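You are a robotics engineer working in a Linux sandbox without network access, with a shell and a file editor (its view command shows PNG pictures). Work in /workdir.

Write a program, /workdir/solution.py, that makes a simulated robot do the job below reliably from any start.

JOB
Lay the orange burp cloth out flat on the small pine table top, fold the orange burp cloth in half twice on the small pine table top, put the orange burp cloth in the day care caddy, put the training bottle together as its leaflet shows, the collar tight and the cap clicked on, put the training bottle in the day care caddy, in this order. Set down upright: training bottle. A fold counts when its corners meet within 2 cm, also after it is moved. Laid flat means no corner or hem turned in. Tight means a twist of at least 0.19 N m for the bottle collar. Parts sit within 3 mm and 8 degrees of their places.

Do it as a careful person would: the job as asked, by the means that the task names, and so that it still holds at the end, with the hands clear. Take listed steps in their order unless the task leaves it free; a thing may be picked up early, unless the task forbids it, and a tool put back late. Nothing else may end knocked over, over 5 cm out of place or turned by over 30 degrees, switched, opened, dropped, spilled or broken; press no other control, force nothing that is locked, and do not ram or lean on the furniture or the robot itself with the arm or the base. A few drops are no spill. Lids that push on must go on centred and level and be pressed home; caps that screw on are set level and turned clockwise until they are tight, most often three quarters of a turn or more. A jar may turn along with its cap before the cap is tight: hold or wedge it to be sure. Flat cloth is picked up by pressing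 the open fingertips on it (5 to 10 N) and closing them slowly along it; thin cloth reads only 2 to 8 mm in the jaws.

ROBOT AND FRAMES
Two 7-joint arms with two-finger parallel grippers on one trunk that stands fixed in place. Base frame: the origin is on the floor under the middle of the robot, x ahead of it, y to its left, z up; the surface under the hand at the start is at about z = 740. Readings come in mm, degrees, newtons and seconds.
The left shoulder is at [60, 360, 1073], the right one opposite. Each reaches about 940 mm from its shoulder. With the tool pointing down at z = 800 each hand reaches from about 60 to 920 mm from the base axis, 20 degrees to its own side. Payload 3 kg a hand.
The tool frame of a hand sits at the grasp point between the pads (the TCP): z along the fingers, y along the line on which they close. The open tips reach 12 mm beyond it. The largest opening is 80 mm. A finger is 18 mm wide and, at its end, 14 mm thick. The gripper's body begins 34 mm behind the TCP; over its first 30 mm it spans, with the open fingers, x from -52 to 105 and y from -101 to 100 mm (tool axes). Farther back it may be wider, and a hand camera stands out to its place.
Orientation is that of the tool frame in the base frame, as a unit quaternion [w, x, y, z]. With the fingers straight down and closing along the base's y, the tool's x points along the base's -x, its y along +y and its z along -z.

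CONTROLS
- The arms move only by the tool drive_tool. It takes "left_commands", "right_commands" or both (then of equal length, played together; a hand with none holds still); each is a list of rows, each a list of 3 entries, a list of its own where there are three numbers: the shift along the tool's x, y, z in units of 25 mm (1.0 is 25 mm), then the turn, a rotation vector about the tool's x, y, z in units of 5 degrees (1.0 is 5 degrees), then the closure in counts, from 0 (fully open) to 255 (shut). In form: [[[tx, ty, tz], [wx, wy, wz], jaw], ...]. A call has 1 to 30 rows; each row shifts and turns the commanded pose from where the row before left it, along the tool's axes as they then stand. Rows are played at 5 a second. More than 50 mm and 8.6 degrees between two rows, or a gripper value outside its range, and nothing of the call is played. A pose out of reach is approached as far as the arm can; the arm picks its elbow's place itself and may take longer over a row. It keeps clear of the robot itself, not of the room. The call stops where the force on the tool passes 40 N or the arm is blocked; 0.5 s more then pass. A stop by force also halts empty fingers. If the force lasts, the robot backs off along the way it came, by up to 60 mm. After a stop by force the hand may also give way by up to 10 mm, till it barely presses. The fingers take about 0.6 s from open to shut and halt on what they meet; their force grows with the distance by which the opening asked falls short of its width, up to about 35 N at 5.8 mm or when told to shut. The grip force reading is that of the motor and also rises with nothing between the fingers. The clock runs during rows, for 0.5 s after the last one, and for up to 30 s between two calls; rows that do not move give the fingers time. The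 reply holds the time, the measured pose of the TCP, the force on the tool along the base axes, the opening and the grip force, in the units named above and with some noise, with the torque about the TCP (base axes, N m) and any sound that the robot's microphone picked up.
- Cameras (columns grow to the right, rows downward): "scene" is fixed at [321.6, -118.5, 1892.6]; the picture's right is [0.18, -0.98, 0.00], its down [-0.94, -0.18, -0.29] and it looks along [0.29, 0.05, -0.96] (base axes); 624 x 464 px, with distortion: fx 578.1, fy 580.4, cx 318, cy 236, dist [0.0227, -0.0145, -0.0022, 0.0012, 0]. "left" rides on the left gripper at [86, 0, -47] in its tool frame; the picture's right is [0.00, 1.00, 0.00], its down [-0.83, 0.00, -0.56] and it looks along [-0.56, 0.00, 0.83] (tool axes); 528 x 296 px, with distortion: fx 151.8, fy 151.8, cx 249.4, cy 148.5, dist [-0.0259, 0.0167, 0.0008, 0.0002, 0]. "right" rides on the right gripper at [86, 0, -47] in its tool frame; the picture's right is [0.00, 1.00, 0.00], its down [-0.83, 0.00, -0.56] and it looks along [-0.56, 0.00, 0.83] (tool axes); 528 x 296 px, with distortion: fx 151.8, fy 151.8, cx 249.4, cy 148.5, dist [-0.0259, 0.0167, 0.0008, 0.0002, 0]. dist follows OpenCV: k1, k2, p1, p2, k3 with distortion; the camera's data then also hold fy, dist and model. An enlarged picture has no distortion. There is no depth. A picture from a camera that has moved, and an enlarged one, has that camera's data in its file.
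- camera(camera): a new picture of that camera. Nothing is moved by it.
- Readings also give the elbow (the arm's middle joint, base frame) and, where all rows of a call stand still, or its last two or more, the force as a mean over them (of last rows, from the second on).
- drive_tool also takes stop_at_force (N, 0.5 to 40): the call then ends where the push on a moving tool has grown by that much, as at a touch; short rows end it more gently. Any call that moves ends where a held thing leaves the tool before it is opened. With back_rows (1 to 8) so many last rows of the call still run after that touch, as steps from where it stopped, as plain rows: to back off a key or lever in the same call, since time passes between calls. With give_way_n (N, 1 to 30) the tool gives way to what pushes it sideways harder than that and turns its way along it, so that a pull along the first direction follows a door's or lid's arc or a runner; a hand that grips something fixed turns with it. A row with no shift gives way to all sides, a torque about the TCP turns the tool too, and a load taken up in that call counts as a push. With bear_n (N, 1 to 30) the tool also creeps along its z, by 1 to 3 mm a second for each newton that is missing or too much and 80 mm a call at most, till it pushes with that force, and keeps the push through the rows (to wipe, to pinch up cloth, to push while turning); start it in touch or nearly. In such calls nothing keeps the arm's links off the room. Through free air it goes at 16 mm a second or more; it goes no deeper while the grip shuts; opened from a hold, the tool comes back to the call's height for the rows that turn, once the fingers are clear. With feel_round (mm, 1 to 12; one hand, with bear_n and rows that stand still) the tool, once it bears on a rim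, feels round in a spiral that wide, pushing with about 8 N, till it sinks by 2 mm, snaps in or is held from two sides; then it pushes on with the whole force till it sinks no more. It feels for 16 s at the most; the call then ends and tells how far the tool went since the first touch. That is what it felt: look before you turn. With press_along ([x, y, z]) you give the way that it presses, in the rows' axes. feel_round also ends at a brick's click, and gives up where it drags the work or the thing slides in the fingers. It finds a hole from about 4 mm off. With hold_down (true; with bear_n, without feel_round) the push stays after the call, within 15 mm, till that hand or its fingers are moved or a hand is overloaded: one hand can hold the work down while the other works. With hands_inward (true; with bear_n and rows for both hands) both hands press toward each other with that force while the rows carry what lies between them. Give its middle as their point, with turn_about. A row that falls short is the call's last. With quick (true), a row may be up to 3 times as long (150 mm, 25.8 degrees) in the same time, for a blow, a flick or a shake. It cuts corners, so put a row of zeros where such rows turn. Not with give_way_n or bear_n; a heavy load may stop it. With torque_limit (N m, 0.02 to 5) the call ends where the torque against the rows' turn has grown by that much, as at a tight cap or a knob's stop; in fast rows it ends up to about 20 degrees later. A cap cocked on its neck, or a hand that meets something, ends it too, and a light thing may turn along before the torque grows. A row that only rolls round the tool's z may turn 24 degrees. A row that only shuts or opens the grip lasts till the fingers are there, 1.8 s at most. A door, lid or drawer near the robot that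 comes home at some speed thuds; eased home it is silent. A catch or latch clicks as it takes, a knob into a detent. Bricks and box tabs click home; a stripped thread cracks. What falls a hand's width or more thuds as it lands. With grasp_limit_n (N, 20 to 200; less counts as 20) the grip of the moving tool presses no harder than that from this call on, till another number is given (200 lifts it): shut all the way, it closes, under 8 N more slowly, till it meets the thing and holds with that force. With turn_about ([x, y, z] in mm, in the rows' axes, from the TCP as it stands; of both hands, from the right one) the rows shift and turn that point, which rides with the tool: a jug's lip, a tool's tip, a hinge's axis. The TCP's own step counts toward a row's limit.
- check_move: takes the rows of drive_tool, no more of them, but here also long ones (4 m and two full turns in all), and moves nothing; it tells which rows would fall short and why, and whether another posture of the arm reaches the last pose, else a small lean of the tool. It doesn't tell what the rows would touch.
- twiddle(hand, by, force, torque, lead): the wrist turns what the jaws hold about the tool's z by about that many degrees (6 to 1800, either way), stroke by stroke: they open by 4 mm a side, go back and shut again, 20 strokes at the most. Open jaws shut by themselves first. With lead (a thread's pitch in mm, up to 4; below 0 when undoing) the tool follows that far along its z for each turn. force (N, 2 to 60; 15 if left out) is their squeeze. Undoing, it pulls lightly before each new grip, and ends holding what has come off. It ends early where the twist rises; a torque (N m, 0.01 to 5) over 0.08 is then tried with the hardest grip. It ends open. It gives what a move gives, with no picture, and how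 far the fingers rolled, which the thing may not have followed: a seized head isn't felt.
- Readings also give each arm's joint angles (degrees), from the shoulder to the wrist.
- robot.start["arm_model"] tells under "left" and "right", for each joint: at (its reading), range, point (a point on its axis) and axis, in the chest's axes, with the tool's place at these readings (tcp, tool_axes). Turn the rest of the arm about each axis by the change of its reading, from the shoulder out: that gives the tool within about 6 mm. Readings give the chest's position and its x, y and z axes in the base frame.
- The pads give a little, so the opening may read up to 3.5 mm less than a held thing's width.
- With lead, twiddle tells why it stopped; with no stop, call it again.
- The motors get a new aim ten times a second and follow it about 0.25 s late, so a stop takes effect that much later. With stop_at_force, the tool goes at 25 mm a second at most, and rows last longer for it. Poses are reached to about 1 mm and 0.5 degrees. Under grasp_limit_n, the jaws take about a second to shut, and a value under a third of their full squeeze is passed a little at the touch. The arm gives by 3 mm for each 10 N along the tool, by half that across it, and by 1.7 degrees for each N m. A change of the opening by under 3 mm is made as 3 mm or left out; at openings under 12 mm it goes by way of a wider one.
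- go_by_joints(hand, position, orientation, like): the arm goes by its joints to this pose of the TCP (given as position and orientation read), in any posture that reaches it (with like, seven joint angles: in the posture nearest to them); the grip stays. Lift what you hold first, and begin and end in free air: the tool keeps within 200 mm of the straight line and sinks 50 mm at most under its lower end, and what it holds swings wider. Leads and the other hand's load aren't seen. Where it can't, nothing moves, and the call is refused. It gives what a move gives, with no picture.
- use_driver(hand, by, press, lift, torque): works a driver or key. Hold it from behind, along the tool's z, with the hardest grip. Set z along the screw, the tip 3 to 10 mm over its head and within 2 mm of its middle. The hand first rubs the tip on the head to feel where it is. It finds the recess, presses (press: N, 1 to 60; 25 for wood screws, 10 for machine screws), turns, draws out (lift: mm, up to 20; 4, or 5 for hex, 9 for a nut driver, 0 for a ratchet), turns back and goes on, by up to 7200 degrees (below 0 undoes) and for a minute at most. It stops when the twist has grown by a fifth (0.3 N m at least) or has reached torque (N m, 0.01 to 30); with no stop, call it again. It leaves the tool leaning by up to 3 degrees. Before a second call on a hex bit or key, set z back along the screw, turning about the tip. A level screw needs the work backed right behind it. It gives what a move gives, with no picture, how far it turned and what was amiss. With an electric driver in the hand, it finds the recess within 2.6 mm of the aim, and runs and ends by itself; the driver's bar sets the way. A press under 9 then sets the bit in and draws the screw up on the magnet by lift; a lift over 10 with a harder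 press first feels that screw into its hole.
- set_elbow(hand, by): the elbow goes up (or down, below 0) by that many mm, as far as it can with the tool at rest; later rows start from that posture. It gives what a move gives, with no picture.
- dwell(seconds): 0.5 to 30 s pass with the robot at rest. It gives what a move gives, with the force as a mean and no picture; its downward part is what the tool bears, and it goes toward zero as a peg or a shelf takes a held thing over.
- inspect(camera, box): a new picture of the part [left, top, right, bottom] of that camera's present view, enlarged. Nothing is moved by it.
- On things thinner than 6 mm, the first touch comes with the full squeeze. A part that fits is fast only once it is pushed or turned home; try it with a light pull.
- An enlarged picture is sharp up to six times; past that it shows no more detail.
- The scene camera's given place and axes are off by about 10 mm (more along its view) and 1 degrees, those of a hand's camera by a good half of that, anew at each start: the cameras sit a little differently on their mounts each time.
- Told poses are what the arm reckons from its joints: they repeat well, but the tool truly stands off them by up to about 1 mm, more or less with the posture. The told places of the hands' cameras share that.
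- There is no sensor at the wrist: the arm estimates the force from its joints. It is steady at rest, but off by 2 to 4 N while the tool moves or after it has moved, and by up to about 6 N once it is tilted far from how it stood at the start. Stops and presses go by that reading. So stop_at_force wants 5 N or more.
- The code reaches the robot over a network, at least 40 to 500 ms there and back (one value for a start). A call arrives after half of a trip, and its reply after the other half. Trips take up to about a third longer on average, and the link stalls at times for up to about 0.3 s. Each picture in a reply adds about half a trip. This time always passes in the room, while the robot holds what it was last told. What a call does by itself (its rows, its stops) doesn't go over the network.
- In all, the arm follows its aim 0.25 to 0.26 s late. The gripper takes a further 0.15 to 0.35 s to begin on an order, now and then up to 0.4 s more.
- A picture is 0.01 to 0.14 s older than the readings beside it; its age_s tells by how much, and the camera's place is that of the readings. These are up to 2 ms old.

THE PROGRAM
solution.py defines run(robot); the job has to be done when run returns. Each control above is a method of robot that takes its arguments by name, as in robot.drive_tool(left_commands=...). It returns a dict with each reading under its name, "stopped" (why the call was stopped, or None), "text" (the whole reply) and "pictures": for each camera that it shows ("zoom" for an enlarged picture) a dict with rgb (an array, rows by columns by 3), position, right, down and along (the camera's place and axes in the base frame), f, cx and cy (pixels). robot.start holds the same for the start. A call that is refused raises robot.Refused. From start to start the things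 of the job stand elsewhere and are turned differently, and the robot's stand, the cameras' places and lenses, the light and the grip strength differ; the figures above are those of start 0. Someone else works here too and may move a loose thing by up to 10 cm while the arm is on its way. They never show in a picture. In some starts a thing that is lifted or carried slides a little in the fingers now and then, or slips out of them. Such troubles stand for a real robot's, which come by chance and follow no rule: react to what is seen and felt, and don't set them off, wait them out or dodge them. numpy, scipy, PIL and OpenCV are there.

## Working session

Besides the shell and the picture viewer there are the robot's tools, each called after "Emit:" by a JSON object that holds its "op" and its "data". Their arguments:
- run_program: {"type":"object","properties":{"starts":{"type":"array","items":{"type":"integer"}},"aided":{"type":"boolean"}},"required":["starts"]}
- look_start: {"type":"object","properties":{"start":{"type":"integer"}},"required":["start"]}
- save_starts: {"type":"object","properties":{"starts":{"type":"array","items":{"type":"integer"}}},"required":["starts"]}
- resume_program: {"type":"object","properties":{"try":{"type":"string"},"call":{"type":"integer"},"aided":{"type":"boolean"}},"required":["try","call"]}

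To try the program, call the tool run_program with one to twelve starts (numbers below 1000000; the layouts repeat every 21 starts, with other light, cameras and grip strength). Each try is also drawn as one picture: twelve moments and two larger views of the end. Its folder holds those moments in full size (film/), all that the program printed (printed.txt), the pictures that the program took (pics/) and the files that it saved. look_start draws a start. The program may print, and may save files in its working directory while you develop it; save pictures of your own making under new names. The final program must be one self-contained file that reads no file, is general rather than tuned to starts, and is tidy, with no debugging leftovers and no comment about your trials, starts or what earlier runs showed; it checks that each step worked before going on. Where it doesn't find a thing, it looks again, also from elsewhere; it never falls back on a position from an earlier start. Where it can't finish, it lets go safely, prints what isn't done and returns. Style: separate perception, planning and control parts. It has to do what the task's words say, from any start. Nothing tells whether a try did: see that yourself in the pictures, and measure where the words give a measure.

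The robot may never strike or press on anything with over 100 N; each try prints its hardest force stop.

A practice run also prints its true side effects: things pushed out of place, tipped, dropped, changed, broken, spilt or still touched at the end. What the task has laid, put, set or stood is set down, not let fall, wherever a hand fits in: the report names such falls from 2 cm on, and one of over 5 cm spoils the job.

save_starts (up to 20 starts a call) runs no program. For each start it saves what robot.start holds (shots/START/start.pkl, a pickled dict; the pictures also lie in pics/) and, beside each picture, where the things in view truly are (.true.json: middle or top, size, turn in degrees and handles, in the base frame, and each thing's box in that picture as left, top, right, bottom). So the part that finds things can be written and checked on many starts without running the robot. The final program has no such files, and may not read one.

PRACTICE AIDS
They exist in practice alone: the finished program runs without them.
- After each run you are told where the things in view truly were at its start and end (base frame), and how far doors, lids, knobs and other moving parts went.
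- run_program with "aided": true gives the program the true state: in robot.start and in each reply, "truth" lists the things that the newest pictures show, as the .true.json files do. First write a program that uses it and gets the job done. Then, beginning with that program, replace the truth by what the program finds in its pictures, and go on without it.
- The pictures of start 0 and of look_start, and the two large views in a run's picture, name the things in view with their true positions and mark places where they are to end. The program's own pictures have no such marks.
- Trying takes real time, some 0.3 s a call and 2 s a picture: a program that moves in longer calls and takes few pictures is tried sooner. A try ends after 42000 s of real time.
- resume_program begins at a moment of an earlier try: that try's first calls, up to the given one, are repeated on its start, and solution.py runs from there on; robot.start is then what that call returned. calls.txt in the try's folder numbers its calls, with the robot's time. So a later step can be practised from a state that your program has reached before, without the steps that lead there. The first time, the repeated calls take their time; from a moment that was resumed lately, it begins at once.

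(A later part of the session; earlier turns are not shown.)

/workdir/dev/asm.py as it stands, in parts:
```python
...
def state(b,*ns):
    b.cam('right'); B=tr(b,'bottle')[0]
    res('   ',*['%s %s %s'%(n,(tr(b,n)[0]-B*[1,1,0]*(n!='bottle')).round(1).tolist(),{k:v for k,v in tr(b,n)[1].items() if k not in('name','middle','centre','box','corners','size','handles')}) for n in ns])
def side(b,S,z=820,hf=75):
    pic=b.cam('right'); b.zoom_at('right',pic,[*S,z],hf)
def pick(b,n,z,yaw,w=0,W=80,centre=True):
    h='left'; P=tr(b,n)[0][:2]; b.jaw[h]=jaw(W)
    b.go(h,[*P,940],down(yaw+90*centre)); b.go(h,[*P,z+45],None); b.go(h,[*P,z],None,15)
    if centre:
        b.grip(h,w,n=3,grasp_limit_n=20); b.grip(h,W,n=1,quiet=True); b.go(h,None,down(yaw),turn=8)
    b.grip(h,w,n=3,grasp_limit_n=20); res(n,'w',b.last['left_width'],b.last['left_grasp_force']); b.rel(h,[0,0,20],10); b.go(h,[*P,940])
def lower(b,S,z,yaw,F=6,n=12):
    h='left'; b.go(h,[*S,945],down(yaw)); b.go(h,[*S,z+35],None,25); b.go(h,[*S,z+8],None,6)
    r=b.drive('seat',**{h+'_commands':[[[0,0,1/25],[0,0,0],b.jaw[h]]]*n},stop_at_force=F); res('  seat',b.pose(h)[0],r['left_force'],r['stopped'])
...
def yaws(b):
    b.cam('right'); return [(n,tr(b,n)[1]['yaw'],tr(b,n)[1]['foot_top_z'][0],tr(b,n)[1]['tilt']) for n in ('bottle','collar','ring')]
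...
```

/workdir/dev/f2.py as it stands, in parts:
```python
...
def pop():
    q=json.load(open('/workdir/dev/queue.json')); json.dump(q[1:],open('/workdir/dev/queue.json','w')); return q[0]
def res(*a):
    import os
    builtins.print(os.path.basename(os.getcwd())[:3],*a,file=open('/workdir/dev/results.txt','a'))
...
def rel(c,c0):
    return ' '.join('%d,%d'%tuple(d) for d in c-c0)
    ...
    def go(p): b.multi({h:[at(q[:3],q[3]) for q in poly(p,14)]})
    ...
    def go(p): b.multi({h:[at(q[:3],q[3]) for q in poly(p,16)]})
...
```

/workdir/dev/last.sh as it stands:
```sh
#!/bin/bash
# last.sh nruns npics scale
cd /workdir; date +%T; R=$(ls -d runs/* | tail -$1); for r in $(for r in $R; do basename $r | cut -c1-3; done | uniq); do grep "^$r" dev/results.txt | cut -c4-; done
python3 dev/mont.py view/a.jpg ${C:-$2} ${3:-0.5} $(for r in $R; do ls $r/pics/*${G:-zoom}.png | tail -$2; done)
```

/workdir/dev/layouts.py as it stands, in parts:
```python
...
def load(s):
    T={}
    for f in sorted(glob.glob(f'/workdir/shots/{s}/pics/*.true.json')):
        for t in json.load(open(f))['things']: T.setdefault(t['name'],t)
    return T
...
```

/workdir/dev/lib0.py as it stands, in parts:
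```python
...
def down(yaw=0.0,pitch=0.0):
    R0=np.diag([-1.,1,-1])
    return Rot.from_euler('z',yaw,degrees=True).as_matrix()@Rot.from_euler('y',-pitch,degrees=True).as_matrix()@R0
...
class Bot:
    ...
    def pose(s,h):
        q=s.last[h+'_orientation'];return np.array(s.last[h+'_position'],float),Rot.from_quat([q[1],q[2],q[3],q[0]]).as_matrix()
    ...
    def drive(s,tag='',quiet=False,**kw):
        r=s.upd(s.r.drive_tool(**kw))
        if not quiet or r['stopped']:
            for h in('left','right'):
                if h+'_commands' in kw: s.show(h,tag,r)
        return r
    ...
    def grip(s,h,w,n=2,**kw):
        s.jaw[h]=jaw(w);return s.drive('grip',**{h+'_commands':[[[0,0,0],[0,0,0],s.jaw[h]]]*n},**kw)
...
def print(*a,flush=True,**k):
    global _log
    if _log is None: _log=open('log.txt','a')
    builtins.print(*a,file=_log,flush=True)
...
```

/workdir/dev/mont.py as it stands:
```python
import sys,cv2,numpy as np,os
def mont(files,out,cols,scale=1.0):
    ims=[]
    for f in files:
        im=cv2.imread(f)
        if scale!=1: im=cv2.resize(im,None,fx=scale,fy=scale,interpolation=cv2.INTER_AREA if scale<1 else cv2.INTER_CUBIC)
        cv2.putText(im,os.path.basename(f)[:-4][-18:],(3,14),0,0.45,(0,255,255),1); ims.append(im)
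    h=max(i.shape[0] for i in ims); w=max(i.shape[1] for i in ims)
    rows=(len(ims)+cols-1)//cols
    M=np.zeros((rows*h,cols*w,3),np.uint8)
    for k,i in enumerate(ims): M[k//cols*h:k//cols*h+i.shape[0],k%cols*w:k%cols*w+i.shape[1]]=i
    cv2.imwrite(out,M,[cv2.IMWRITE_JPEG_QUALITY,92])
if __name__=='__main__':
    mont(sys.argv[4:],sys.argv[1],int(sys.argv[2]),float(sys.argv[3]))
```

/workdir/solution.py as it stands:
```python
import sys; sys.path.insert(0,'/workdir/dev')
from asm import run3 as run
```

View /workdir/view/a.jpg

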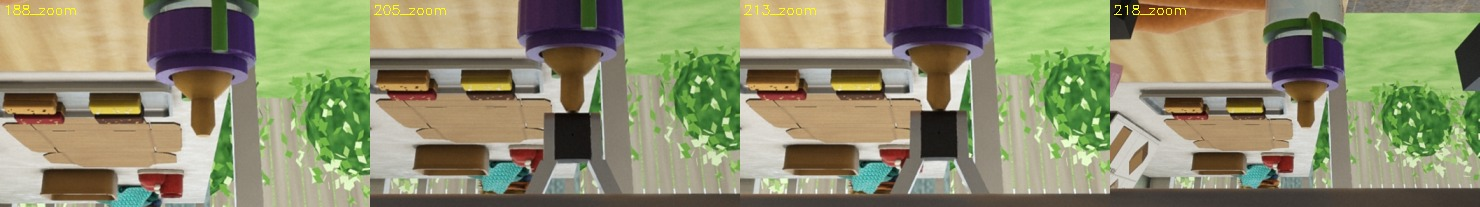

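```bash
cd /workdir; grep -n inspect runs/075_start4/calls.txt; cat >> dev/asm.py <<'EOF'
def roll(b,h,deg,**kw):
    n=int(np.ceil(abs(deg)/22)); return b.drive('roll',quiet=True,**{h+'_commands':[[[0,0,0],[0,0,-deg/n/5],b.jaw[h]]]*n},**kw)
def run3(robot):
    b=Bot(robot); h='left'; b.jaw={'left':0,'right':0}; S=np.array([450,-90.]); b.cam('scene'); b.cam('right')
    pick(b,'vent',767,-90,W=50); lower(b,S,855.3,-90); side(b,S); b.grip(h,40,n=1); b.rel(h,[0,0,80]); state(b,'bottle','vent'); side(b,S)
    pick(b,'nipple',757,-90,w=27,W=55); b.cam(h); b.go(h,[*S,945]); b.go(h,[*S,880],None,25); b.go(h,[*S,858.5],None,4,quiet=False); side(b,S,850,50); b.grip(h,50,n=1); b.rel(h,[0,0,80]); state(b,'bottle','nipple'); side(b,S,850,50)
    pick(b,'collar',762,-60); b.go(h,[*S,945],down(55)); b.go(h,[*S,905],None,20); b.go(h,[*S,858],None,5); side(b,S,850,50)
    b.multi({h:[(None,None)]*4},bear_n=8,quiet=False); side(b,S,850,50); state(b,'bottle','ring','vent','nipple','collar')
    tighten(b,S,pop())
def tighten(b,S,e):
    o=dict(F=14,lim=0.3,g=200,deg=10); o.update(e); res(e); h='left'
    b.grip(h,0,n=2,grasp_limit_n=o['g']); done=0
    for k in range(3):
        b.multi({h:[(None,None)]*4},bear_n=o['F'],quiet=False); a=0
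        for i in range(6):
            r=b.drive('turn',left_commands=[[[0,0,0],[0,0,o['deg']/5],255]]*int(50/o['deg']),bear_n=o['F'],torque_limit=o['lim']); a+=50
            res('  ',k,i,r['left_position'],r['left_force'],r['left_ft_torque'],r['left_grasp_force'],round(r['left_joint angles'][6]),[y[1:3] for y in yaws(b)],(r['stopped'] or '')[:120])
            if r['stopped']: done+=1
            if done>1: break
        if done>1: break
        b.grip(h,62,n=1,quiet=True); b.go(h,[*S,852]); roll(b,h,a); b.grip(h,0,n=2)
    r=b.r.dwell(seconds=1); res(r['left_ft_torque'],r['left_force'])
    b.grip(h,62,n=1,quiet=True); b.rel(h,[0,0,90]); state(b,'bottle','collar','nipple'); side(b,S,850,50)
EOF
sed -i 's/import run2 as/import run3 as/' solution.py; echo '[{}]' > dev/queue.json
```

```text
31:31 50.4 s inspect
46:46 72.7 s inspect
64:64 102.2 s inspect
69:69 104.8 s inspect
84:84 128.7 s inspect
89:89 131.3 s inspect
103:103 155.3 s inspect
106:106 156.9 s inspect
```

Emit:
{"op": "resume_program", "data": {"try": "075_start4", "call": 69, "aided": true}}

```text
start 4: the program ran to its end; ended at 252 s after 118 calls; force stops 0; side effects: none; picture: runs/077_start4/film.png
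truly, at the start (base frame, mm): orange burp cloth middle [623.0, -40.0, 751.0], its own corners [[555.0, -160.0, 741.0], [800.0, -166.0, 746.0], [693.0, 82.0, 741.0], [446.0, 86.0, 742.0]], 61% lying open; small pine table top top [760.0, -32.0, 740.0], turned 90.0 degrees; day caddy top [620.0, -345.0, 744.0], turned -90.0 degrees; training bottle middle [842.0, 304.0, 789.0], turned -81.0 degrees; name band middle [763.0, 166.0, 749.0], turned 35.0 degrees; handle ring middle [642.0, 328.0, 757.0], turned -68.0 degrees; air vent middle [482.0, 307.0, 751.0], turned 101.0 degrees; bottle nipple middle [440.0, 165.0, 758.0], turned -83.0 degrees; bottle collar middle [658.0, 170.0, 752.0], turned 126.0 degrees; travel cap middle [746.0, 332.0, 761.0], turned -84.0 degrees; day care caddy middle [620.0, -345.0, 770.0], turned -90.0 degrees; lemon bar middle [550.0, 533.0, 754.0], turned -89.0 degrees
truly, at the end (base frame, mm): orange burp cloth middle [623.0, -40.0, 751.0], its own corners [[555.0, -160.0, 741.0], [800.0, -166.0, 746.0], [693.0, 82.0, 741.0], [446.0, 86.0, 741.0]], 61% lying open; small pine table top top [760.0, -32.0, 740.0], turned 90.0 degrees; day caddy top [620.0, -345.0, 744.0], turned -90.0 degrees; training bottle middle [410.0, -103.0, 789.0], turned 24.0 degrees; name band middle [410.0, -103.0, 754.0], turned 130.0 degrees; handle ring middle [410.0, -103.0, 835.0], turned -33.0 degrees; air vent middle [410.0, -103.0, 839.0], turned -156.0 degrees; bottle nipple middle [410.0, -103.0, 859.0], turned 18.0 degrees; bottle collar middle [410.0, -103.0, 838.0], turned 174.0 degrees; travel cap middle [746.0, 332.0, 761.0], turned -84.0 degrees; day care caddy middle [620.0, -345.0, 770.0], turned -90.0 degrees
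```

```bash
cd /workdir; C=4 bash dev/last.sh 1 8 0.6; grep -n inspect runs/077*/calls.txt | tr '\n' ' '
```

```text
23:42:09
 vent w 21.7 17.4
   seat [450.7 -89.8 855.3] [0.8, -0.6, 0.9] stopped in row 12 (left hand): the force on the tool changed by as much as was asked; the commanded pose now lies on the row's line, as far along as the tool got
     bottle [450.0, -90.0, 789.0] {'yaw': -75.0, 'tilt': 0, 'foot_top_z': [740.0, 838.0]} vent [1.0, 0.0, 839.0] {'yaw': 104.0, 'tilt': 0, 'foot_top_z': [828.0, 850.0]}
 nipple w 26.8 0.7
     bottle [450.0, -90.0, 789.0] {'yaw': -75.0, 'tilt': 0, 'foot_top_z': [740.0, 838.0]} nipple [1.0, 0.0, 859.0] {'yaw': -82.0, 'tilt': 0, 'foot_top_z': [841.0, 878.0]}
 collar w 53.0 16.7
     bottle [450.0, -91.0, 789.0] {'yaw': -75.0, 'tilt': 0, 'foot_top_z': [740.0, 838.0]} ring [1.0, 0.0, 835.0] {'yaw': -96.0, 'tilt': 0, 'foot_top_z': [818.0, 852.0]} vent [1.0, 0.0, 839.0] {'yaw': 104.0, 'tilt': 0, 'foot_top_z': [828.0, 850.0]} nipple [1.0, 1.0, 859.0] {'yaw': -82.0, 'tilt': 0, 'foot_top_z': [841.0, 878.0]} collar [0.0, 0.0, 842.0] {'yaw': -118.0, 'tilt': 0, 'foot_top_z': [830.0, 854.0]}
 {}
    0 0 [451.1, -91.3, 850.6] [-1.8, 1.4, 14.4] [-0.03, 0.03, 0.1] 27.2 69 [(-76.0, 740.0), (-168.0, 829.0), (-96.0, 818.0)] 
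    0 1 [451.3, -90.9, 850.2] [0.1, 0.1, 11.6] [-0.01, 0.07, -0.01] 26.6 24 [(-76.0, 740.0), (143.0, 829.0), (-96.0, 818.0)] 
    0 2 [451.3, -91.2, 848.4] [-0.1, 0.1, 15.3] [-0.14, 0.2, 0.08] 26.6 -22 [(-76.0, 740.0), (95.0, 829.0), (-97.0, 818.0)] 
    0 3 [451.2, -91.1, 848.0] [1.1, 0.1, 13.6] [0.23, 0.25, 0.04] 27.0 -67 [(-76.0, 740.0), (45.0, 828.0), (-97.0, 818.0)] 
    0 4 [451.5, -91.5, 847.6] [1.6, 1.3, 14.9] [0.09, 0.32, 0.07] 26.5 -113 [(-77.0, 740.0), (-5.0, 828.0), (-97.0, 818.0)] 
    0 5 [451.4, -91.5, 847.2] [1.0, 0.6, 12.6] [-0.09, 0.08, -0.01] 26.3 -161 [(-77.0, 740.0), (-55.0, 827.0), (-97.0, 818.0)] 
    1 0 [449.4, -89.4, 845.4] [-0.5, 1.7, 13.8] [0.26, 0.18, 0.11] 28.9 66 [(-76.0, 740.0), (-104.0, 827.0), (-21.0, 818.0)] 
    1 1 [449.5, -89.7, 844.9] [0.1, 3.2, 14.4] [0.08, 0.1, 0.06] 28.2 21 [(-76.0, 740.0), (-154.0, 827.0), (-21.0, 818.0)] 
    1 2 [449.6, -89.8, 844.4] [1.3, 0.2, 12.9] [0.1, -0.12, -0.1] 28.0 -24 [(-76.0, 740.0), (156.0, 826.0), (-21.0, 818.0)] 
    1 3 [449.8, -90.2, 844.0] [0.1, 3.1, 13.7] [-0.21, 0.02, -0.02] 27.9 -69 [(-77.0, 740.0), (106.0, 826.0), (-22.0, 818.0)] 
    1 4 [449.7, -90.9, 843.4] [0.9, -1.1, 13.4] [-0.28, 0.15, 0.04] 28.4 -115 [(-98.0, 740.0), (56.0, 825.0), (-43.0, 818.0)] 
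    1 5 [449.6, -91.0, 843.4] [2.0, -0.3, 15.5] [-0.21, 0.23, 0.2] 28.2 -162 [(-143.0, 740.0), (7.0, 825.0), (-90.0, 818.0)] 
    2 0 [451.0, -89.9, 844.9] [1.6, -1.5, 13.5] [-0.04, 0.17, 0.14] 28.8 64 [(167.0, 740.0), (-43.0, 825.0), (-60.0, 818.0)] 
    2 1 [450.2, -90.4, 844.7] [-0.5, 0.2, 15.8] [-0.07, 0.27, 0.21] 28.2 19 [(117.0, 740.0), (-93.0, 825.0), (-110.0, 818.0)] 
    2 2 [449.8, -90.2, 844.5] [-1.3, 1.5, 13.9] [-0.18, 0.14, 0.14] 28.2 -26 [(67.0, 740.0), (-144.0, 825.0), (-161.0, 818.0)] 
    2 3 [449.9, -89.9, 844.5] [0.8, 1.2, 14.8] [0.05, 0.2, 0.24] 27.9 -70 [(16.0, 740.0), (166.0, 825.0), (149.0, 818.0)] 
    2 4 [450.1, -88.9, 844.3] [-1.2, 2.1, 15.4] [-0.13, 0.04, 0.19] 28.1 -116 [(-33.0, 740.0), (116.0, 825.0), (100.0, 818.0)] 
    2 5 [450.5, -90.6, 844.2] [2.9, -0.2, 13.8] [-0.18, 0.04, 0.08] 28.0 -162 [(-84.0, 740.0), (66.0, 825.0), (49.0, 818.0)] 
 [-0.12, 0.22, 0.01] [2.6, 0.3, -1.0]
     bottle [410.0, -103.0, 789.0] {'yaw': 24.0, 'tilt': 0, 'foot_top_z': [740.0, 838.0]} collar [0.0, 0.0, 838.0] {'yaw': 174.0, 'tilt': 0, 'foot_top_z': [826.0, 850.0]} nipple [0.0, 0.0, 859.0] {'yaw': 18.0, 'tilt': 0, 'foot_top_z': [841.0, 878.0]}
31:31 50.4 s inspect 46:46 72.7 s inspect 64:64 102.2 s inspect 69:69 104.8 s inspect 86:86 130.2 s inspect 91:91 132.8 s inspect 106:106 154.6 s inspect 111:111 157.5 s inspect 125:125 183.4 s inspect 128:128 185.1 s inspect 187:187 252.1 s inspect 
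```

View /workdir/view/a.jpg

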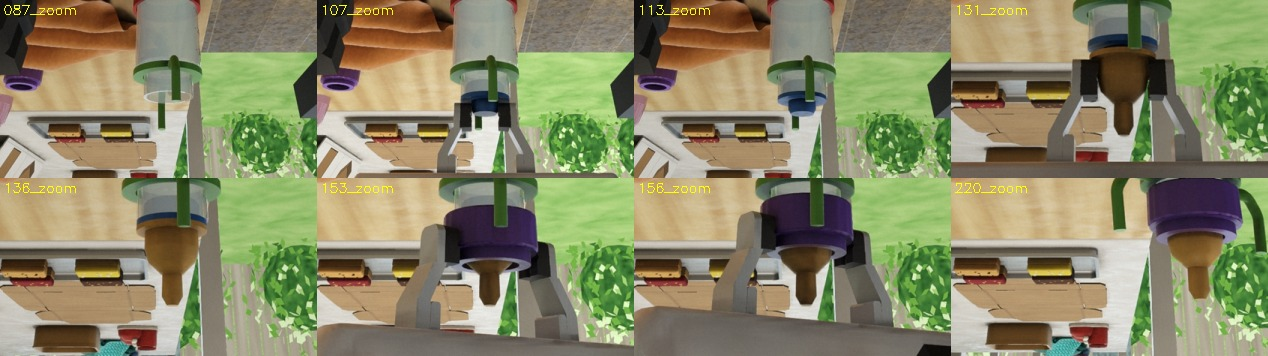

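```bash
cd /workdir; cat >> dev/asm.py <<'EOF'
def snd(r): return [l for l in r['text'].split('\n') if not l.startswith(('left_','right_','time','chest','left joints','right joints','stops so far'))]
def run4(robot):
    o=dict(F=30,lim=0.45,deg=8); o.update(e:=pop()); res(e)
    b=Bot(robot); h='left'; b.jaw={'left':255,'right':0}; S=np.array([450,-90.]); b.cam('scene')
    r=b.drive('turn',left_commands=[[[0,0,0],[0,0,3],255]]*20,bear_n=6); res(r['left_position'],yaws(b)); S=b.pose(h)[0][:2]
    b.grip(h,60,n=1,quiet=True); b.go(h,[*S,872],None,10); roll(b,h,300); b.grip(h,50,n=1,quiet=True); b.go(h,[*S,860],None,5)
    b.multi({h:[(None,None)]*3},bear_n=6,quiet=False); b.grip(h,0,n=2,grasp_limit_n=200); side(b,S,850,50); res('boss',b.pose(h)[0],b.last['left_width'],b.last['left_grasp_force'])
    b.multi({h:[(None,None)]*4},bear_n=o['F'],quiet=False)
    for i in range(12):
        r=b.drive('turn',left_commands=[[[0,0,0],[0,0,o['deg']/5],255]]*(3 if i>3 else 6)+[[[0,0,0],[0,0,0],255]]*0,bear_n=o['F'],torque_limit=o['lim'])
        q=robot.dwell(seconds=0.5) if 0 else r
        res('  ',i,r['left_position'],r['left_force'],r['left_ft_torque'],round(r['left_joint angles'][6]),[y[1:3] for y in yaws(b)],snd(r))
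        if r['left_joint angles'][6]<-150: break
    r=b.r.dwell(seconds=1); res(r['left_ft_torque'],r['left_force'])
    b.rel(h,[0,0,7],4); b.grip(h,54,n=1,quiet=True); b.rel(h,[0,0,90]); roll(b,h,180); state(b,'bottle','collar','nipple'); side(b,S,850,50)
    pick(b,'cap',768,-60); b.go(h,[*S,960]); b.go(h,[*S,925],None,20); b.go(h,[*S,884],None,5); side(b,S,860,50)
    for F in (5,10,15):
        r=b.multi({h:[(None,None)]*4},bear_n=F,quiet=False); res('  cap',F,r['left_position'],r['left_force'],snd(r))
    side(b,S,860,50); b.rel(h,[0,0,3]); b.grip(h,62,n=1,quiet=True); b.rel(h,[0,0,50]); state(b,'bottle','collar','cap'); b.grip(h,0,n=2); b.go(h,[*S,908],None,6)
    for F in (5,10,15,22,30):
        r=b.multi({h:[(None,None)]*4},bear_n=F,quiet=False); res('  push',F,r['left_position'],r['left_force'],snd(r))
    b.rel(h,[0,0,60]); state(b,'bottle','collar','cap'); side(b,S,850,70)
EOF
sed -i 's/import run3 as/import run4 as/' solution.py; echo '[{}]' > dev/queue.json
```

```text
(no output)
```

Emit:
{"op": "resume_program", "data": {"try": "077_start4", "call": 128, "aided": true}}

```text
start 4: the program ran to its end; ended at 270 s after 73 calls; force stops 0; side effects: none; picture: runs/078_start4/film.png
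truly, at the start (base frame, mm): orange burp cloth middle [623.0, -40.0, 751.0], its own corners [[555.0, -160.0, 741.0], [800.0, -166.0, 746.0], [693.0, 82.0, 741.0], [446.0, 86.0, 742.0]], 61% lying open; small pine table top top [760.0, -32.0, 740.0], turned 90.0 degrees; day caddy top [620.0, -345.0, 744.0], turned -90.0 degrees; training bottle middle [842.0, 304.0, 789.0], turned -81.0 degrees; name band middle [763.0, 166.0, 749.0], turned 35.0 degrees; handle ring middle [642.0, 328.0, 757.0], turned -68.0 degrees; air vent middle [482.0, 307.0, 751.0], turned 101.0 degrees; bottle nipple middle [440.0, 165.0, 758.0], turned -83.0 degrees; bottle collar middle [658.0, 170.0, 752.0], turned 126.0 degrees; travel cap middle [746.0, 332.0, 761.0], turned -84.0 degrees; day care caddy middle [620.0, -345.0, 770.0], turned -90.0 degrees; lemon bar middle [550.0, 533.0, 754.0], turned -89.0 degrees
truly, at the end (base frame, mm): orange burp cloth middle [623.0, -40.0, 751.0], its own corners [[555.0, -160.0, 741.0], [800.0, -166.0, 746.0], [693.0, 82.0, 741.0], [446.0, 86.0, 741.0]], 61% lying open; small pine table top top [760.0, -32.0, 740.0], turned 90.0 degrees; day caddy top [620.0, -345.0, 744.0], turned -90.0 degrees; training bottle middle [452.0, -93.0, 789.0], turned -149.0 degrees; name band middle [452.0, -92.0, 754.0], turned -38.0 degrees; handle ring middle [452.0, -92.0, 835.0], turned -171.0 degrees; bottle collar middle [452.0, -93.0, 838.0], turned -4.0 degrees; travel cap middle [452.0, -93.0, 866.0], turned -75.0 degrees; day care caddy middle [620.0, -345.0, 770.0], turned -90.0 degrees
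```

```bash
cd /workdir; C=5 bash dev/last.sh 1 5 0.6
```

```text
23:53:13
 {}
 [449.9, -90.1, 849.6] [('bottle', -101.0, 740.0, 0), ('collar', -53.0, 828.0, 0), ('ring', -122.0, 818.0, 0)]
 boss [450.5 -90.2 858.4] 42.9 28.3
    0 [451.5, -90.9, 858.0] [-5.0, 6.1, 29.6] [0.21, 0.24, 0.05] 68 [(-102.0, 740.0), (-101.0, 827.0), (-123.0, 818.0)] []
    1 [451.2, -91.5, 857.1] [-2.2, 4.4, 29.4] [0.19, 0.34, 0.03] 25 [(-102.0, 740.0), (-149.0, 827.0), (-123.0, 818.0)] []
    2 [450.8, -91.8, 856.8] [-3.6, 2.7, 29.1] [0.05, 0.35, 0.08] -19 [(-102.0, 740.0), (163.0, 826.0), (-123.0, 818.0)] []
    3 [451.0, -91.8, 856.4] [-2.0, 3.6, 28.8] [-0.07, 0.28, 0.01] -62 [(-102.0, 740.0), (115.0, 826.0), (-124.0, 818.0)] []
    4 [451.1, -91.8, 856.2] [-1.2, 2.7, 28.8] [0.22, 0.46, 0.07] -84 [(-103.0, 740.0), (91.0, 826.0), (-124.0, 818.0)] []
    5 [451.3, -91.6, 856.0] [-0.1, 3.3, 29.2] [0.22, 0.15, 0.03] -106 [(-103.0, 740.0), (67.0, 825.0), (-124.0, 818.0)] []
    6 [451.4, -91.7, 855.9] [1.1, 2.0, 31.8] [0.19, 0.18, 0.35] -128 [(-104.0, 740.0), (44.0, 825.0), (-125.0, 818.0)] []
    7 [449.8, -92.8, 856.1] [-1.9, 1.1, 30.5] [0.04, 0.27, 0.27] -150 [(-126.0, 740.0), (19.0, 825.0), (-147.0, 818.0)] []
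    8 [451.3, -92.1, 856.2] [2.6, 0.3, 30.4] [0.2, 0.37, 0.24] -173 [(-150.0, 740.0), (-5.0, 825.0), (-171.0, 818.0)] []
 [0.16, 0.35, 0.2] [2.8, 0.5, 30.0]
     bottle [452.0, -94.0, 789.0] {'yaw': -150.0, 'tilt': 0, 'foot_top_z': [740.0, 838.0]} collar [0.0, 0.0, 838.0] {'yaw': -5.0, 'tilt': 0, 'foot_top_z': [826.0, 850.0]} nipple [0.0, -1.0, 859.0] {'yaw': -151.0, 'tilt': 0, 'foot_top_z': [841.0, 878.0]}
 cap w 46.0 15.7
   cap 5 [450.4, -90.5, 877.0] [0.9, 0.5, 1.9] []
   cap 10 [450.5, -91.0, 875.4] [-1.6, 2.6, 8.2] []
   cap 15 [450.2, -90.7, 875.1] [-2.4, 3.7, 14.3] []
     bottle [453.0, -95.0, 789.0] {'yaw': -150.0, 'tilt': 0, 'foot_top_z': [740.0, 838.0]} collar [0.0, 0.0, 838.0] {'yaw': -5.0, 'tilt': 0, 'foot_top_z': [826.0, 850.0]} cap [-2.0, 5.0, 869.0] {'yaw': -84.0, 'tilt': 8, 'foot_top_z': [843.0, 895.0]}
   push 5 [450.3, -90.7, 904.6] [-0.9, 0.7, 6.2] []
   push 10 [450.5, -90.8, 904.4] [0.1, 1.1, 7.7] []
   push 15 [450.8, -91.7, 903.8] [-0.6, 0.4, 13.4] []
   push 22 [451.3, -91.8, 899.1] [0.5, 2.4, 19.2] ['heard: snap']
   push 30 [451.3, -92.4, 899.1] [0.7, 3.6, 29.5] []
     bottle [452.0, -93.0, 789.0] {'yaw': -149.0, 'tilt': 0, 'foot_top_z': [740.0, 838.0]} collar [0.0, 0.0, 838.0] {'yaw': -4.0, 'tilt': 0, 'foot_top_z': [826.0, 850.0]} cap [0.0, 0.0, 866.0] {'yaw': -75.0, 'tilt': 0, 'foot_top_z': [844.0, 887.0]}
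```

View /workdir/view/a.jpg

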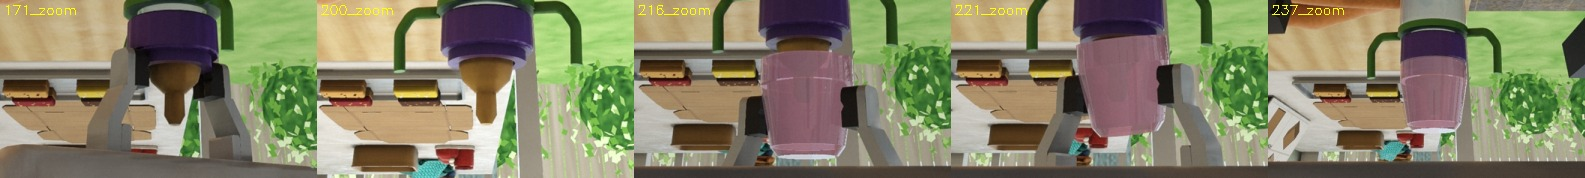

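```bash
cd /workdir; sed -n 128,175p runs/078_start4/calls.txt | tr '\n' ';'; cat >> dev/asm.py <<'EOF'
def run5(robot):
    b=Bot(robot); h='left'; b.jaw={'left':255,'right':0}; S=b.pose(h)[0][:2]; b.cam('scene')
    b.rel(h,[0,0,7],4); b.grip(h,52,n=1,quiet=True); b.go(h,[*S,872],None,10); roll(b,h,280); b.go(h,[*S,860],None,5)
    for F,lim,deg in ((30,.2,2),(30,.25,2),(30,.3,2),(30,.35,2),(30,.4,2),(30,.35,8),(20,.2,2),(20,.25,2),(12,.15,2),(12,.2,2)):
        b.grip(h,52,n=1,quiet=True); b.multi({h:[(None,None)]*3},bear_n=6); b.grip(h,0,n=2,quiet=True); q=b.multi({h:[(None,None)]*5},bear_n=F); y0=yaws(b)
        r=b.drive('turn',left_commands=[[[0,0,0],[0,0,deg/5],255]]*(10 if deg<5 else 3),bear_n=F,torque_limit=lim); y1=yaws(b)
        T=[robot.dwell(seconds=0.5)['left_ft_torque'][2] for k in range(3)]
        res(F,lim,deg,'T0',q['left_ft_torque'][2],'T',r['left_ft_torque'][2],T,r['left_force'][2],'turned',y1[0][1]-y0[0][1],y1[1][1]-y0[1][1],snd(r))
        b.rel(h,[0,0,F*.3],4)
EOF
sed -i 's/import run4 as/import run5 as/' solution.py
```

```text
128 185.1 s inspect;129 185.2 s camera;130 189.8 s drive_tool;131 189.9 s camera;132 191.6 s drive_tool;133 192.8 s drive_tool;134 196.2 s drive_tool;135 197.2 s drive_tool;136 198.1 s drive_tool;137 199.3 s drive_tool;138 201.2 s drive_tool;139 201.3 s camera;140 201.4 s inspect;141 202.8 s drive_tool;142 204.6 s drive_tool;143 204.7 s camera;144 206.5 s drive_tool;145 206.6 s camera;146 208.5 s drive_tool;147 208.6 s camera;148 210.4 s drive_tool;149 210.5 s camera;150 211.7 s drive_tool;151 211.8 s camera;152 213.0 s drive_tool;153 213.1 s camera;154 214.3 s drive_tool;155 214.4 s camera;156 215.7 s drive_tool;157 215.7 s camera;158 217.0 s drive_tool;159 217.1 s camera;160 218.7 s dwell;161 219.7 s drive_tool;162 221.5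 s drive_tool;163 222.7 s drive_tool;164 225.2 s drive_tool;165 225.2 s camera;166 225.4 s camera;167 225.5 s inspect;168 228.9 s drive_tool;169 230.3 s drive_tool;170 231.7 s drive_tool;171 233.9 s drive_tool;172 235.1 s drive_tool;173 238.1 s drive_tool;174 240.2 s drive_tool;175 241.2 s drive_tool;
```

Emit:
{"op": "resume_program", "data": {"try": "078_start4", "call": 160, "aided": true}}

```text
start 4: the program ran to its end; ended at 355 s after 116 calls; force stops 0; side effects: tb collar is still touched; picture: runs/079_start4/film.png
truly, at the start (base frame, mm): orange burp cloth middle [623.0, -40.0, 751.0], its own corners [[555.0, -160.0, 741.0], [800.0, -166.0, 746.0], [693.0, 82.0, 741.0], [446.0, 86.0, 742.0]], 61% lying open; small pine table top top [760.0, -32.0, 740.0], turned 90.0 degrees; day caddy top [620.0, -345.0, 744.0], turned -90.0 degrees; training bottle middle [842.0, 304.0, 789.0], turned -81.0 degrees; name band middle [763.0, 166.0, 749.0], turned 35.0 degrees; handle ring middle [642.0, 328.0, 757.0], turned -68.0 degrees; air vent middle [482.0, 307.0, 751.0], turned 101.0 degrees; bottle nipple middle [440.0, 165.0, 758.0], turned -83.0 degrees; bottle collar middle [658.0, 170.0, 752.0], turned 126.0 degrees; travel cap middle [746.0, 332.0, 761.0], turned -84.0 degrees; day care caddy middle [620.0, -345.0, 770.0], turned -90.0 degrees; lemon bar middle [550.0, 533.0, 754.0], turned -89.0 degrees
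truly, at the end (base frame, mm): orange burp cloth middle [623.0, -40.0, 751.0], its own corners [[555.0, -160.0, 741.0], [800.0, -166.0, 746.0], [693.0, 82.0, 741.0], [446.0, 86.0, 741.0]], 61% lying open; small pine table top top [760.0, -32.0, 740.0], turned 90.0 degrees; day caddy top [620.0, -345.0, 744.0], turned -90.0 degrees; training bottle middle [470.0, -115.0, 789.0], turned 111.0 degrees; name band middle [470.0, -115.0, 754.0], turned -135.0 degrees; handle ring middle [470.0, -114.0, 835.0], turned 85.0 degrees; bottle nipple middle [469.0, -115.0, 859.0], turned 105.0 degrees; bottle collar middle [470.0, -115.0, 838.0], turned -107.0 degrees; travel cap middle [746.0, 332.0, 761.0], turned -84.0 degrees; day care caddy middle [620.0, -345.0, 770.0], turned -90.0 degrees
```

```bash
cd /workdir; grep ^079 dev/results.txt | cut -c1-260
```

```text
079 30 0.2 2 T0 0.2 T 0.03 [0.02, 0.03, 0.02] 1.7 turned -1.0 -1.0 ['stopped in row 3 (left hand): the torque grew by the amount asked; the commanded pose is now the measured one']
079 30 0.25 2 T0 0.02 T 0.09 [0.09, 0.08, 0.08] 0.1 turned -1.0 -1.0 ['stopped in row 3 (left hand): the torque grew by the amount asked; the commanded pose is now the measured one']
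079 30 0.3 2 T0 0.04 T 0.03 [0.02, 0.02, 0.02] 1.7 turned -2.0 -2.0 ['stopped in row 3 (left hand): the torque grew by the amount asked; the commanded pose is now the measured one']
079 30 0.35 2 T0 -0.02 T 0.08 [0.07, 0.07, 0.07] 1.0 turned -4.0 -4.0 ['stopped in row 3 (left hand): the torque grew by the amount asked; the commanded pose is now the measured one']
079 30 0.4 2 T0 0.07 T 0.26 [0.03, 0.01, 0.0] 30.5 turned -16.0 -19.0 []
079 30 0.35 8 T0 0.06 T 0.22 [0.02, -0.01, -0.03] 31.0 turned 336.0 -24.0 []
079 20 0.2 2 T0 -0.04 T 0.09 [0.09, 0.09, 0.09] -0.6 turned -5.0 -5.0 ['stopped in row 4 (left hand): the torque grew by the amount asked; the commanded pose is now the measured one']
079 20 0.25 2 T0 0.08 T 0.2 [0.05, 0.03, 0.04] 18.3 turned -20.0 -20.0 []
079 12 0.15 2 T0 0.07 T -0.02 [-0.02, -0.02, -0.02] -1.1 turned -4.0 -3.0 ['stopped in row 4 (left hand): the torque grew by the amount asked; the commanded pose is now the measured one']
079 12 0.2 2 T0 0.01 T 0.15 [0.15, 0.15, 0.14] 12.0 turned -19.0 -19.0 []
```

```bash
cd /workdir; python3 dev/mont.py view/a.jpg 3 1.0 $(for s in 0 2 5 7 9 11 13 17 20; do ls shots/$s/pics/*left.png; done); python3 - <<'EOF'
import pickle,numpy as np
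for s in range(0,24,2):
    d=pickle.load(open(f'/workdir/shots/{s}/start.pkl','rb')); p=d['pictures']['left']; q=d['pictures']['right']
    print(s,d['left_position'],d['right_position'],d['left_orientation'],p['rgb'].shape,round(p['f']),round(p['cx']),round(p['cy']),q['rgb'].shape,round(q['f']),d['chest position'])
print(p.keys(),d.keys())
EOF
```

```text
0 [513.3, 231.3, 1077.0] [593.5, -281.9, 1034.5] [0.0, 0.0, 1.0, 0.0] (296, 528, 3) 152 249 148 (296, 528, 3) 152 [0.0, -0.0, 1073.0]
2 [332.2, 679.5, 1038.0] [533.7, -186.1, 1018.7] [0.0, 0.0, 1.0, 0.0] (296, 528, 3) 152 249 148 (296, 528, 3) 152 [0.1, 0.0, 1073.0]
4 [526.6, 256.0, 1101.5] [612.9, -252.2, 1085.5] [0.0, -0.001, 1.0, 0.0] (296, 528, 3) 152 249 148 (296, 528, 3) 152 [-0.1, -0.0, 1073.0]
6 [473.9, 249.2, 1110.0] [513.2, -178.9, 1040.6] [0.001, 0.0, 1.0, 0.0] (296, 528, 3) 152 249 148 (296, 528, 3) 152 [0.1, 0.1, 1073.2]
8 [600.4, 258.6, 1085.5] [508.7, -206.3, 1067.4] [0.0, -0.001, 1.0, 0.0] (296, 528, 3) 152 249 148 (296, 528, 3) 152 [0.0, -0.1, 1073.0]
10 [551.1, 205.1, 1035.3] [463.0, -262.8, 1098.7] [0.0, 0.0, 1.0, 0.0] (296, 528, 3) 152 249 148 (296, 528, 3) 152 [0.0, -0.0, 1073.0]
12 [477.5, 199.4, 1069.8] [500.8, -215.2, 1107.4] [0.001, 0.0, 1.0, 0.001] (296, 528, 3) 152 249 148 (296, 528, 3) 152 [-0.1, -0.0, 1073.0]
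14 [494.6, 274.8, 1081.3] [550.8, -257.8, 1118.7] [0.0, 0.0, 1.0, 0.0] (296, 528, 3) 152 249 148 (296, 528, 3) 152 [0.1, 0.1, 1072.9]
16 [586.5, 228.3, 1076.4] [641.0, -226.7, 1045.8] [0.0, -0.001, 1.0, 0.0] (296, 528, 3) 152 249 148 (296, 528, 3) 152 [-0.1, 0.0, 1073.0]
18 [595.2, 223.8, 1089.0] [572.4, -169.9, 1069.5] [0.0, -0.001, 1.0, 0.0] (296, 528, 3) 152 249 148 (296, 528, 3) 152 [0.0, -0.1, 1072.9]
20 [495.1, 218.8, 1119.6] [591.1, -332.0, 1050.9] [0.0, 0.0, 1.0, 0.0] (296, 528, 3) 152 249 148 (296, 528, 3) 152 [0.0, 0.0, 1073.0]
22 [490.0, 210.3, 1068.6] [576.4, -179.0, 1118.4] [0.0, 0.0, 1.0, 0.0] (296, 528, 3) 152 249 148 (296, 528, 3) 152 [-0.2, 0.1, 1073.1]
dict_keys(['position', 'right', 'down', 'along', 'f', 'cx', 'cy', 'fy', 'dist', 'model', 'age_s', 'rgb']) dict_keys(['stopped', 'text', 'time', 'left_position', 'left_orientation', 'left_force', 'left_ft_torque', 'left_width', 'left_grasp_force', 'left_joint angles', 'left_elbow', 'right_position', 'right_orientation', 'right_force', 'right_ft_torque', 'right_width', 'right_grasp_force', 'right_joint angles', 'right_elbow', 'chest position', 'chest axes', 'pictures', 'arm_model'])
```

View /workdir/view/a.jpg

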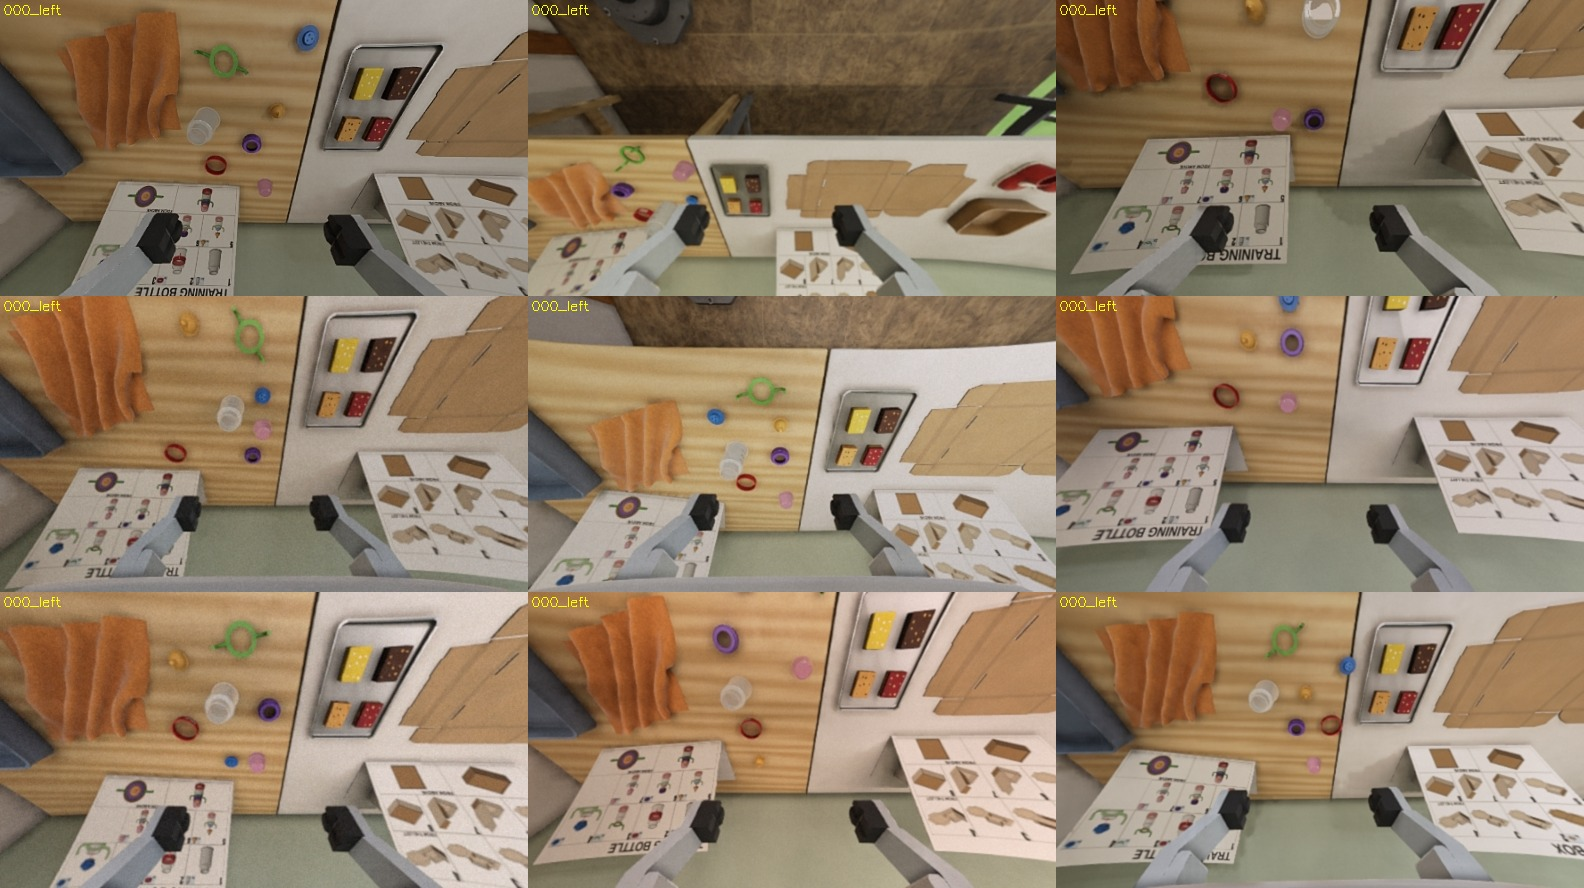

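```bash
mkdir -p /workdir/src; cd /workdir; cat runs/078_start4/pics/171_zoom.json | head -c 900; echo; cat runs/078_start4/pics/170_right.json | head -c 900; echo; python3 - <<'EOF'
import pickle,numpy as np
for s in range(0,24):
    d=pickle.load(open(f'/workdir/shots/{s}/start.pkl','rb')); p=d['pictures']['left']; q=d['pictures']['right']
    print(s,round(p['f'],1),np.round(p['dist'],3),p['model'],round(q['f'],1),np.round(q['dist'],3)[:2],d['left_position'],d['right_position'])
EOF
```

```text
{"position": [449.2, -464.1, 917.9], "right": [-1.0, -0.0019, 0.0029], "down": [0.0007, 0.6931, 0.7209], "along": [-0.0033, 0.7209, -0.6931], "f": 922.5, "cx": 269.6, "cy": -466.8, "age_s": 0.05}
{"position": [449.2, -464.1, 917.9], "right": [-1.0, -0.0019, 0.0029], "down": [0.0007, 0.6931, 0.7209], "along": [-0.0034, 0.7209, -0.6931], "f": 151.8, "cx": 249.4, "cy": 148.5, "fy": 151.8, "dist": [-0.0259, 0.0167, 0.0008, 0.0002, 0], "model": "radial", "age_s": 0.043}
0 151.8 [-0.026  0.017  0.001  0.     0.   ] radial 151.8 [-0.026  0.017] [513.3, 231.3, 1077.0] [593.5, -281.9, 1034.5]
1 151.8 [-0.026  0.017  0.001  0.     0.   ] radial 151.8 [-0.026  0.017] [605.0, 311.1, 1113.9] [601.9, -186.5, 1026.1]
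2 151.8 [-0.026  0.017  0.001  0.     0.   ] radial 151.8 [-0.026  0.017] [332.2, 679.5, 1038.0] [533.7, -186.1, 1018.7]
3 151.8 [-0.026  0.017  0.001  0.     0.   ] radial 151.8 [-0.026  0.017] [513.7, 247.0, 1020.3] [476.7, -210.1, 1121.0]
4 151.8 [-0.026  0.017  0.001  0.     0.   ] radial 151.8 [-0.026  0.017] [526.6, 256.0, 1101.5] [612.9, -252.2, 1085.5]
5 151.8 [-0.026  0.017  0.001  0.     0.   ] radial 151.8 [-0.026  0.017] [611.2, 264.4, 1085.9] [550.7, -186.8, 1114.1]
6 151.8 [-0.026  0.017  0.001  0.     0.   ] radial 151.8 [-0.026  0.017] [473.9, 249.2, 1110.0] [513.2, -178.9, 1040.6]
7 151.8 [-0.026  0.017  0.001  0.     0.   ] radial 151.8 [-0.026  0.017] [566.4, 282.5, 1080.5] [647.9, -231.2, 1016.3]
8 151.8 [-0.026  0.017  0.001  0.     0.   ] radial 151.8 [-0.026  0.017] [600.4, 258.6, 1085.5] [508.7, -206.3, 1067.4]
9 151.8 [-0.026  0.017  0.001  0.     0.   ] radial 151.8 [-0.026  0.017] [481.8, 329.5, 1041.2] [642.5, -199.3, 1111.9]
10 151.8 [-0.026  0.017  0.001  0.     0.   ] radial 151.8 [-0.026  0.017] [551.1, 205.1, 1035.3] [463.0, -262.8, 1098.7]
11 151.8 [-0.026  0.017  0.001  0.     0.   ] radial 151.8 [-0.026  0.017] [582.0, 304.8, 1119.5] [640.4, -255.5, 1020.2]
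12 151.8 [-0.026  0.017  0.001  0.     0.   ] radial 151.8 [-0.026  0.017] [477.5, 199.4, 1069.8] [500.8, -215.2, 1107.4]
13 151.8 [-0.026  0.017  0.001  0.     0.   ] radial 151.8 [-0.026  0.017] [540.3, 324.7, 1054.9] [561.9, -175.0, 1098.6]
14 151.8 [-0.026  0.017  0.001  0.     0.   ] radial 151.8 [-0.026  0.017] [494.6, 274.8, 1081.3] [550.8, -257.8, 1118.7]
15 151.8 [-0.026  0.017  0.001  0.     0.   ] radial 151.8 [-0.026  0.017] [579.3, 321.9, 1085.3] [640.9, -237.6, 1059.0]
16 151.8 [-0.026  0.017  0.001  0.     0.   ] radial 151.8 [-0.026  0.017] [586.5, 228.3, 1076.4] [641.0, -226.7, 1045.8]
17 151.8 [-0.026  0.017  0.001  0.     0.   ] radial 151.8 [-0.026  0.017] [594.8, 323.3, 1112.3] [568.3, -121.3, 1019.5]
18 151.8 [-0.026  0.017  0.001  0.     0.   ] radial 151.8 [-0.026  0.017] [595.2, 223.8, 1089.0] [572.4, -169.9, 1069.5]
19 151.8 [-0.026  0.017  0.001  0.     0.   ] radial 151.8 [-0.026  0.017] [548.8, 311.3, 1061.5] [627.9, -242.2, 1024.1]
20 151.8 [-0.026  0.017  0.001  0.     0.   ] radial 151.8 [-0.026  0.017] [495.1, 218.8, 1119.6] [591.1, -332.0, 1050.9]
21 151.8 [-0.026  0.017  0.001  0.     0.   ] radial 151.8 [-0.026  0.017] [544.4, 208.4, 1072.7] [596.6, -263.8, 1113.5]
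22 151.8 [-0.026  0.017  0.001  0.     0.   ] radial 151.8 [-0.026  0.017] [490.0, 210.3, 1068.6] [576.4, -179.0, 1118.4]
23 151.8 [-0.026  0.017  0.001  0.     0.   ] radial 151.8 [-0.026  0.017] [332.3, 679.1, 1037.9] [627.4, -152.7, 1112.8]
```

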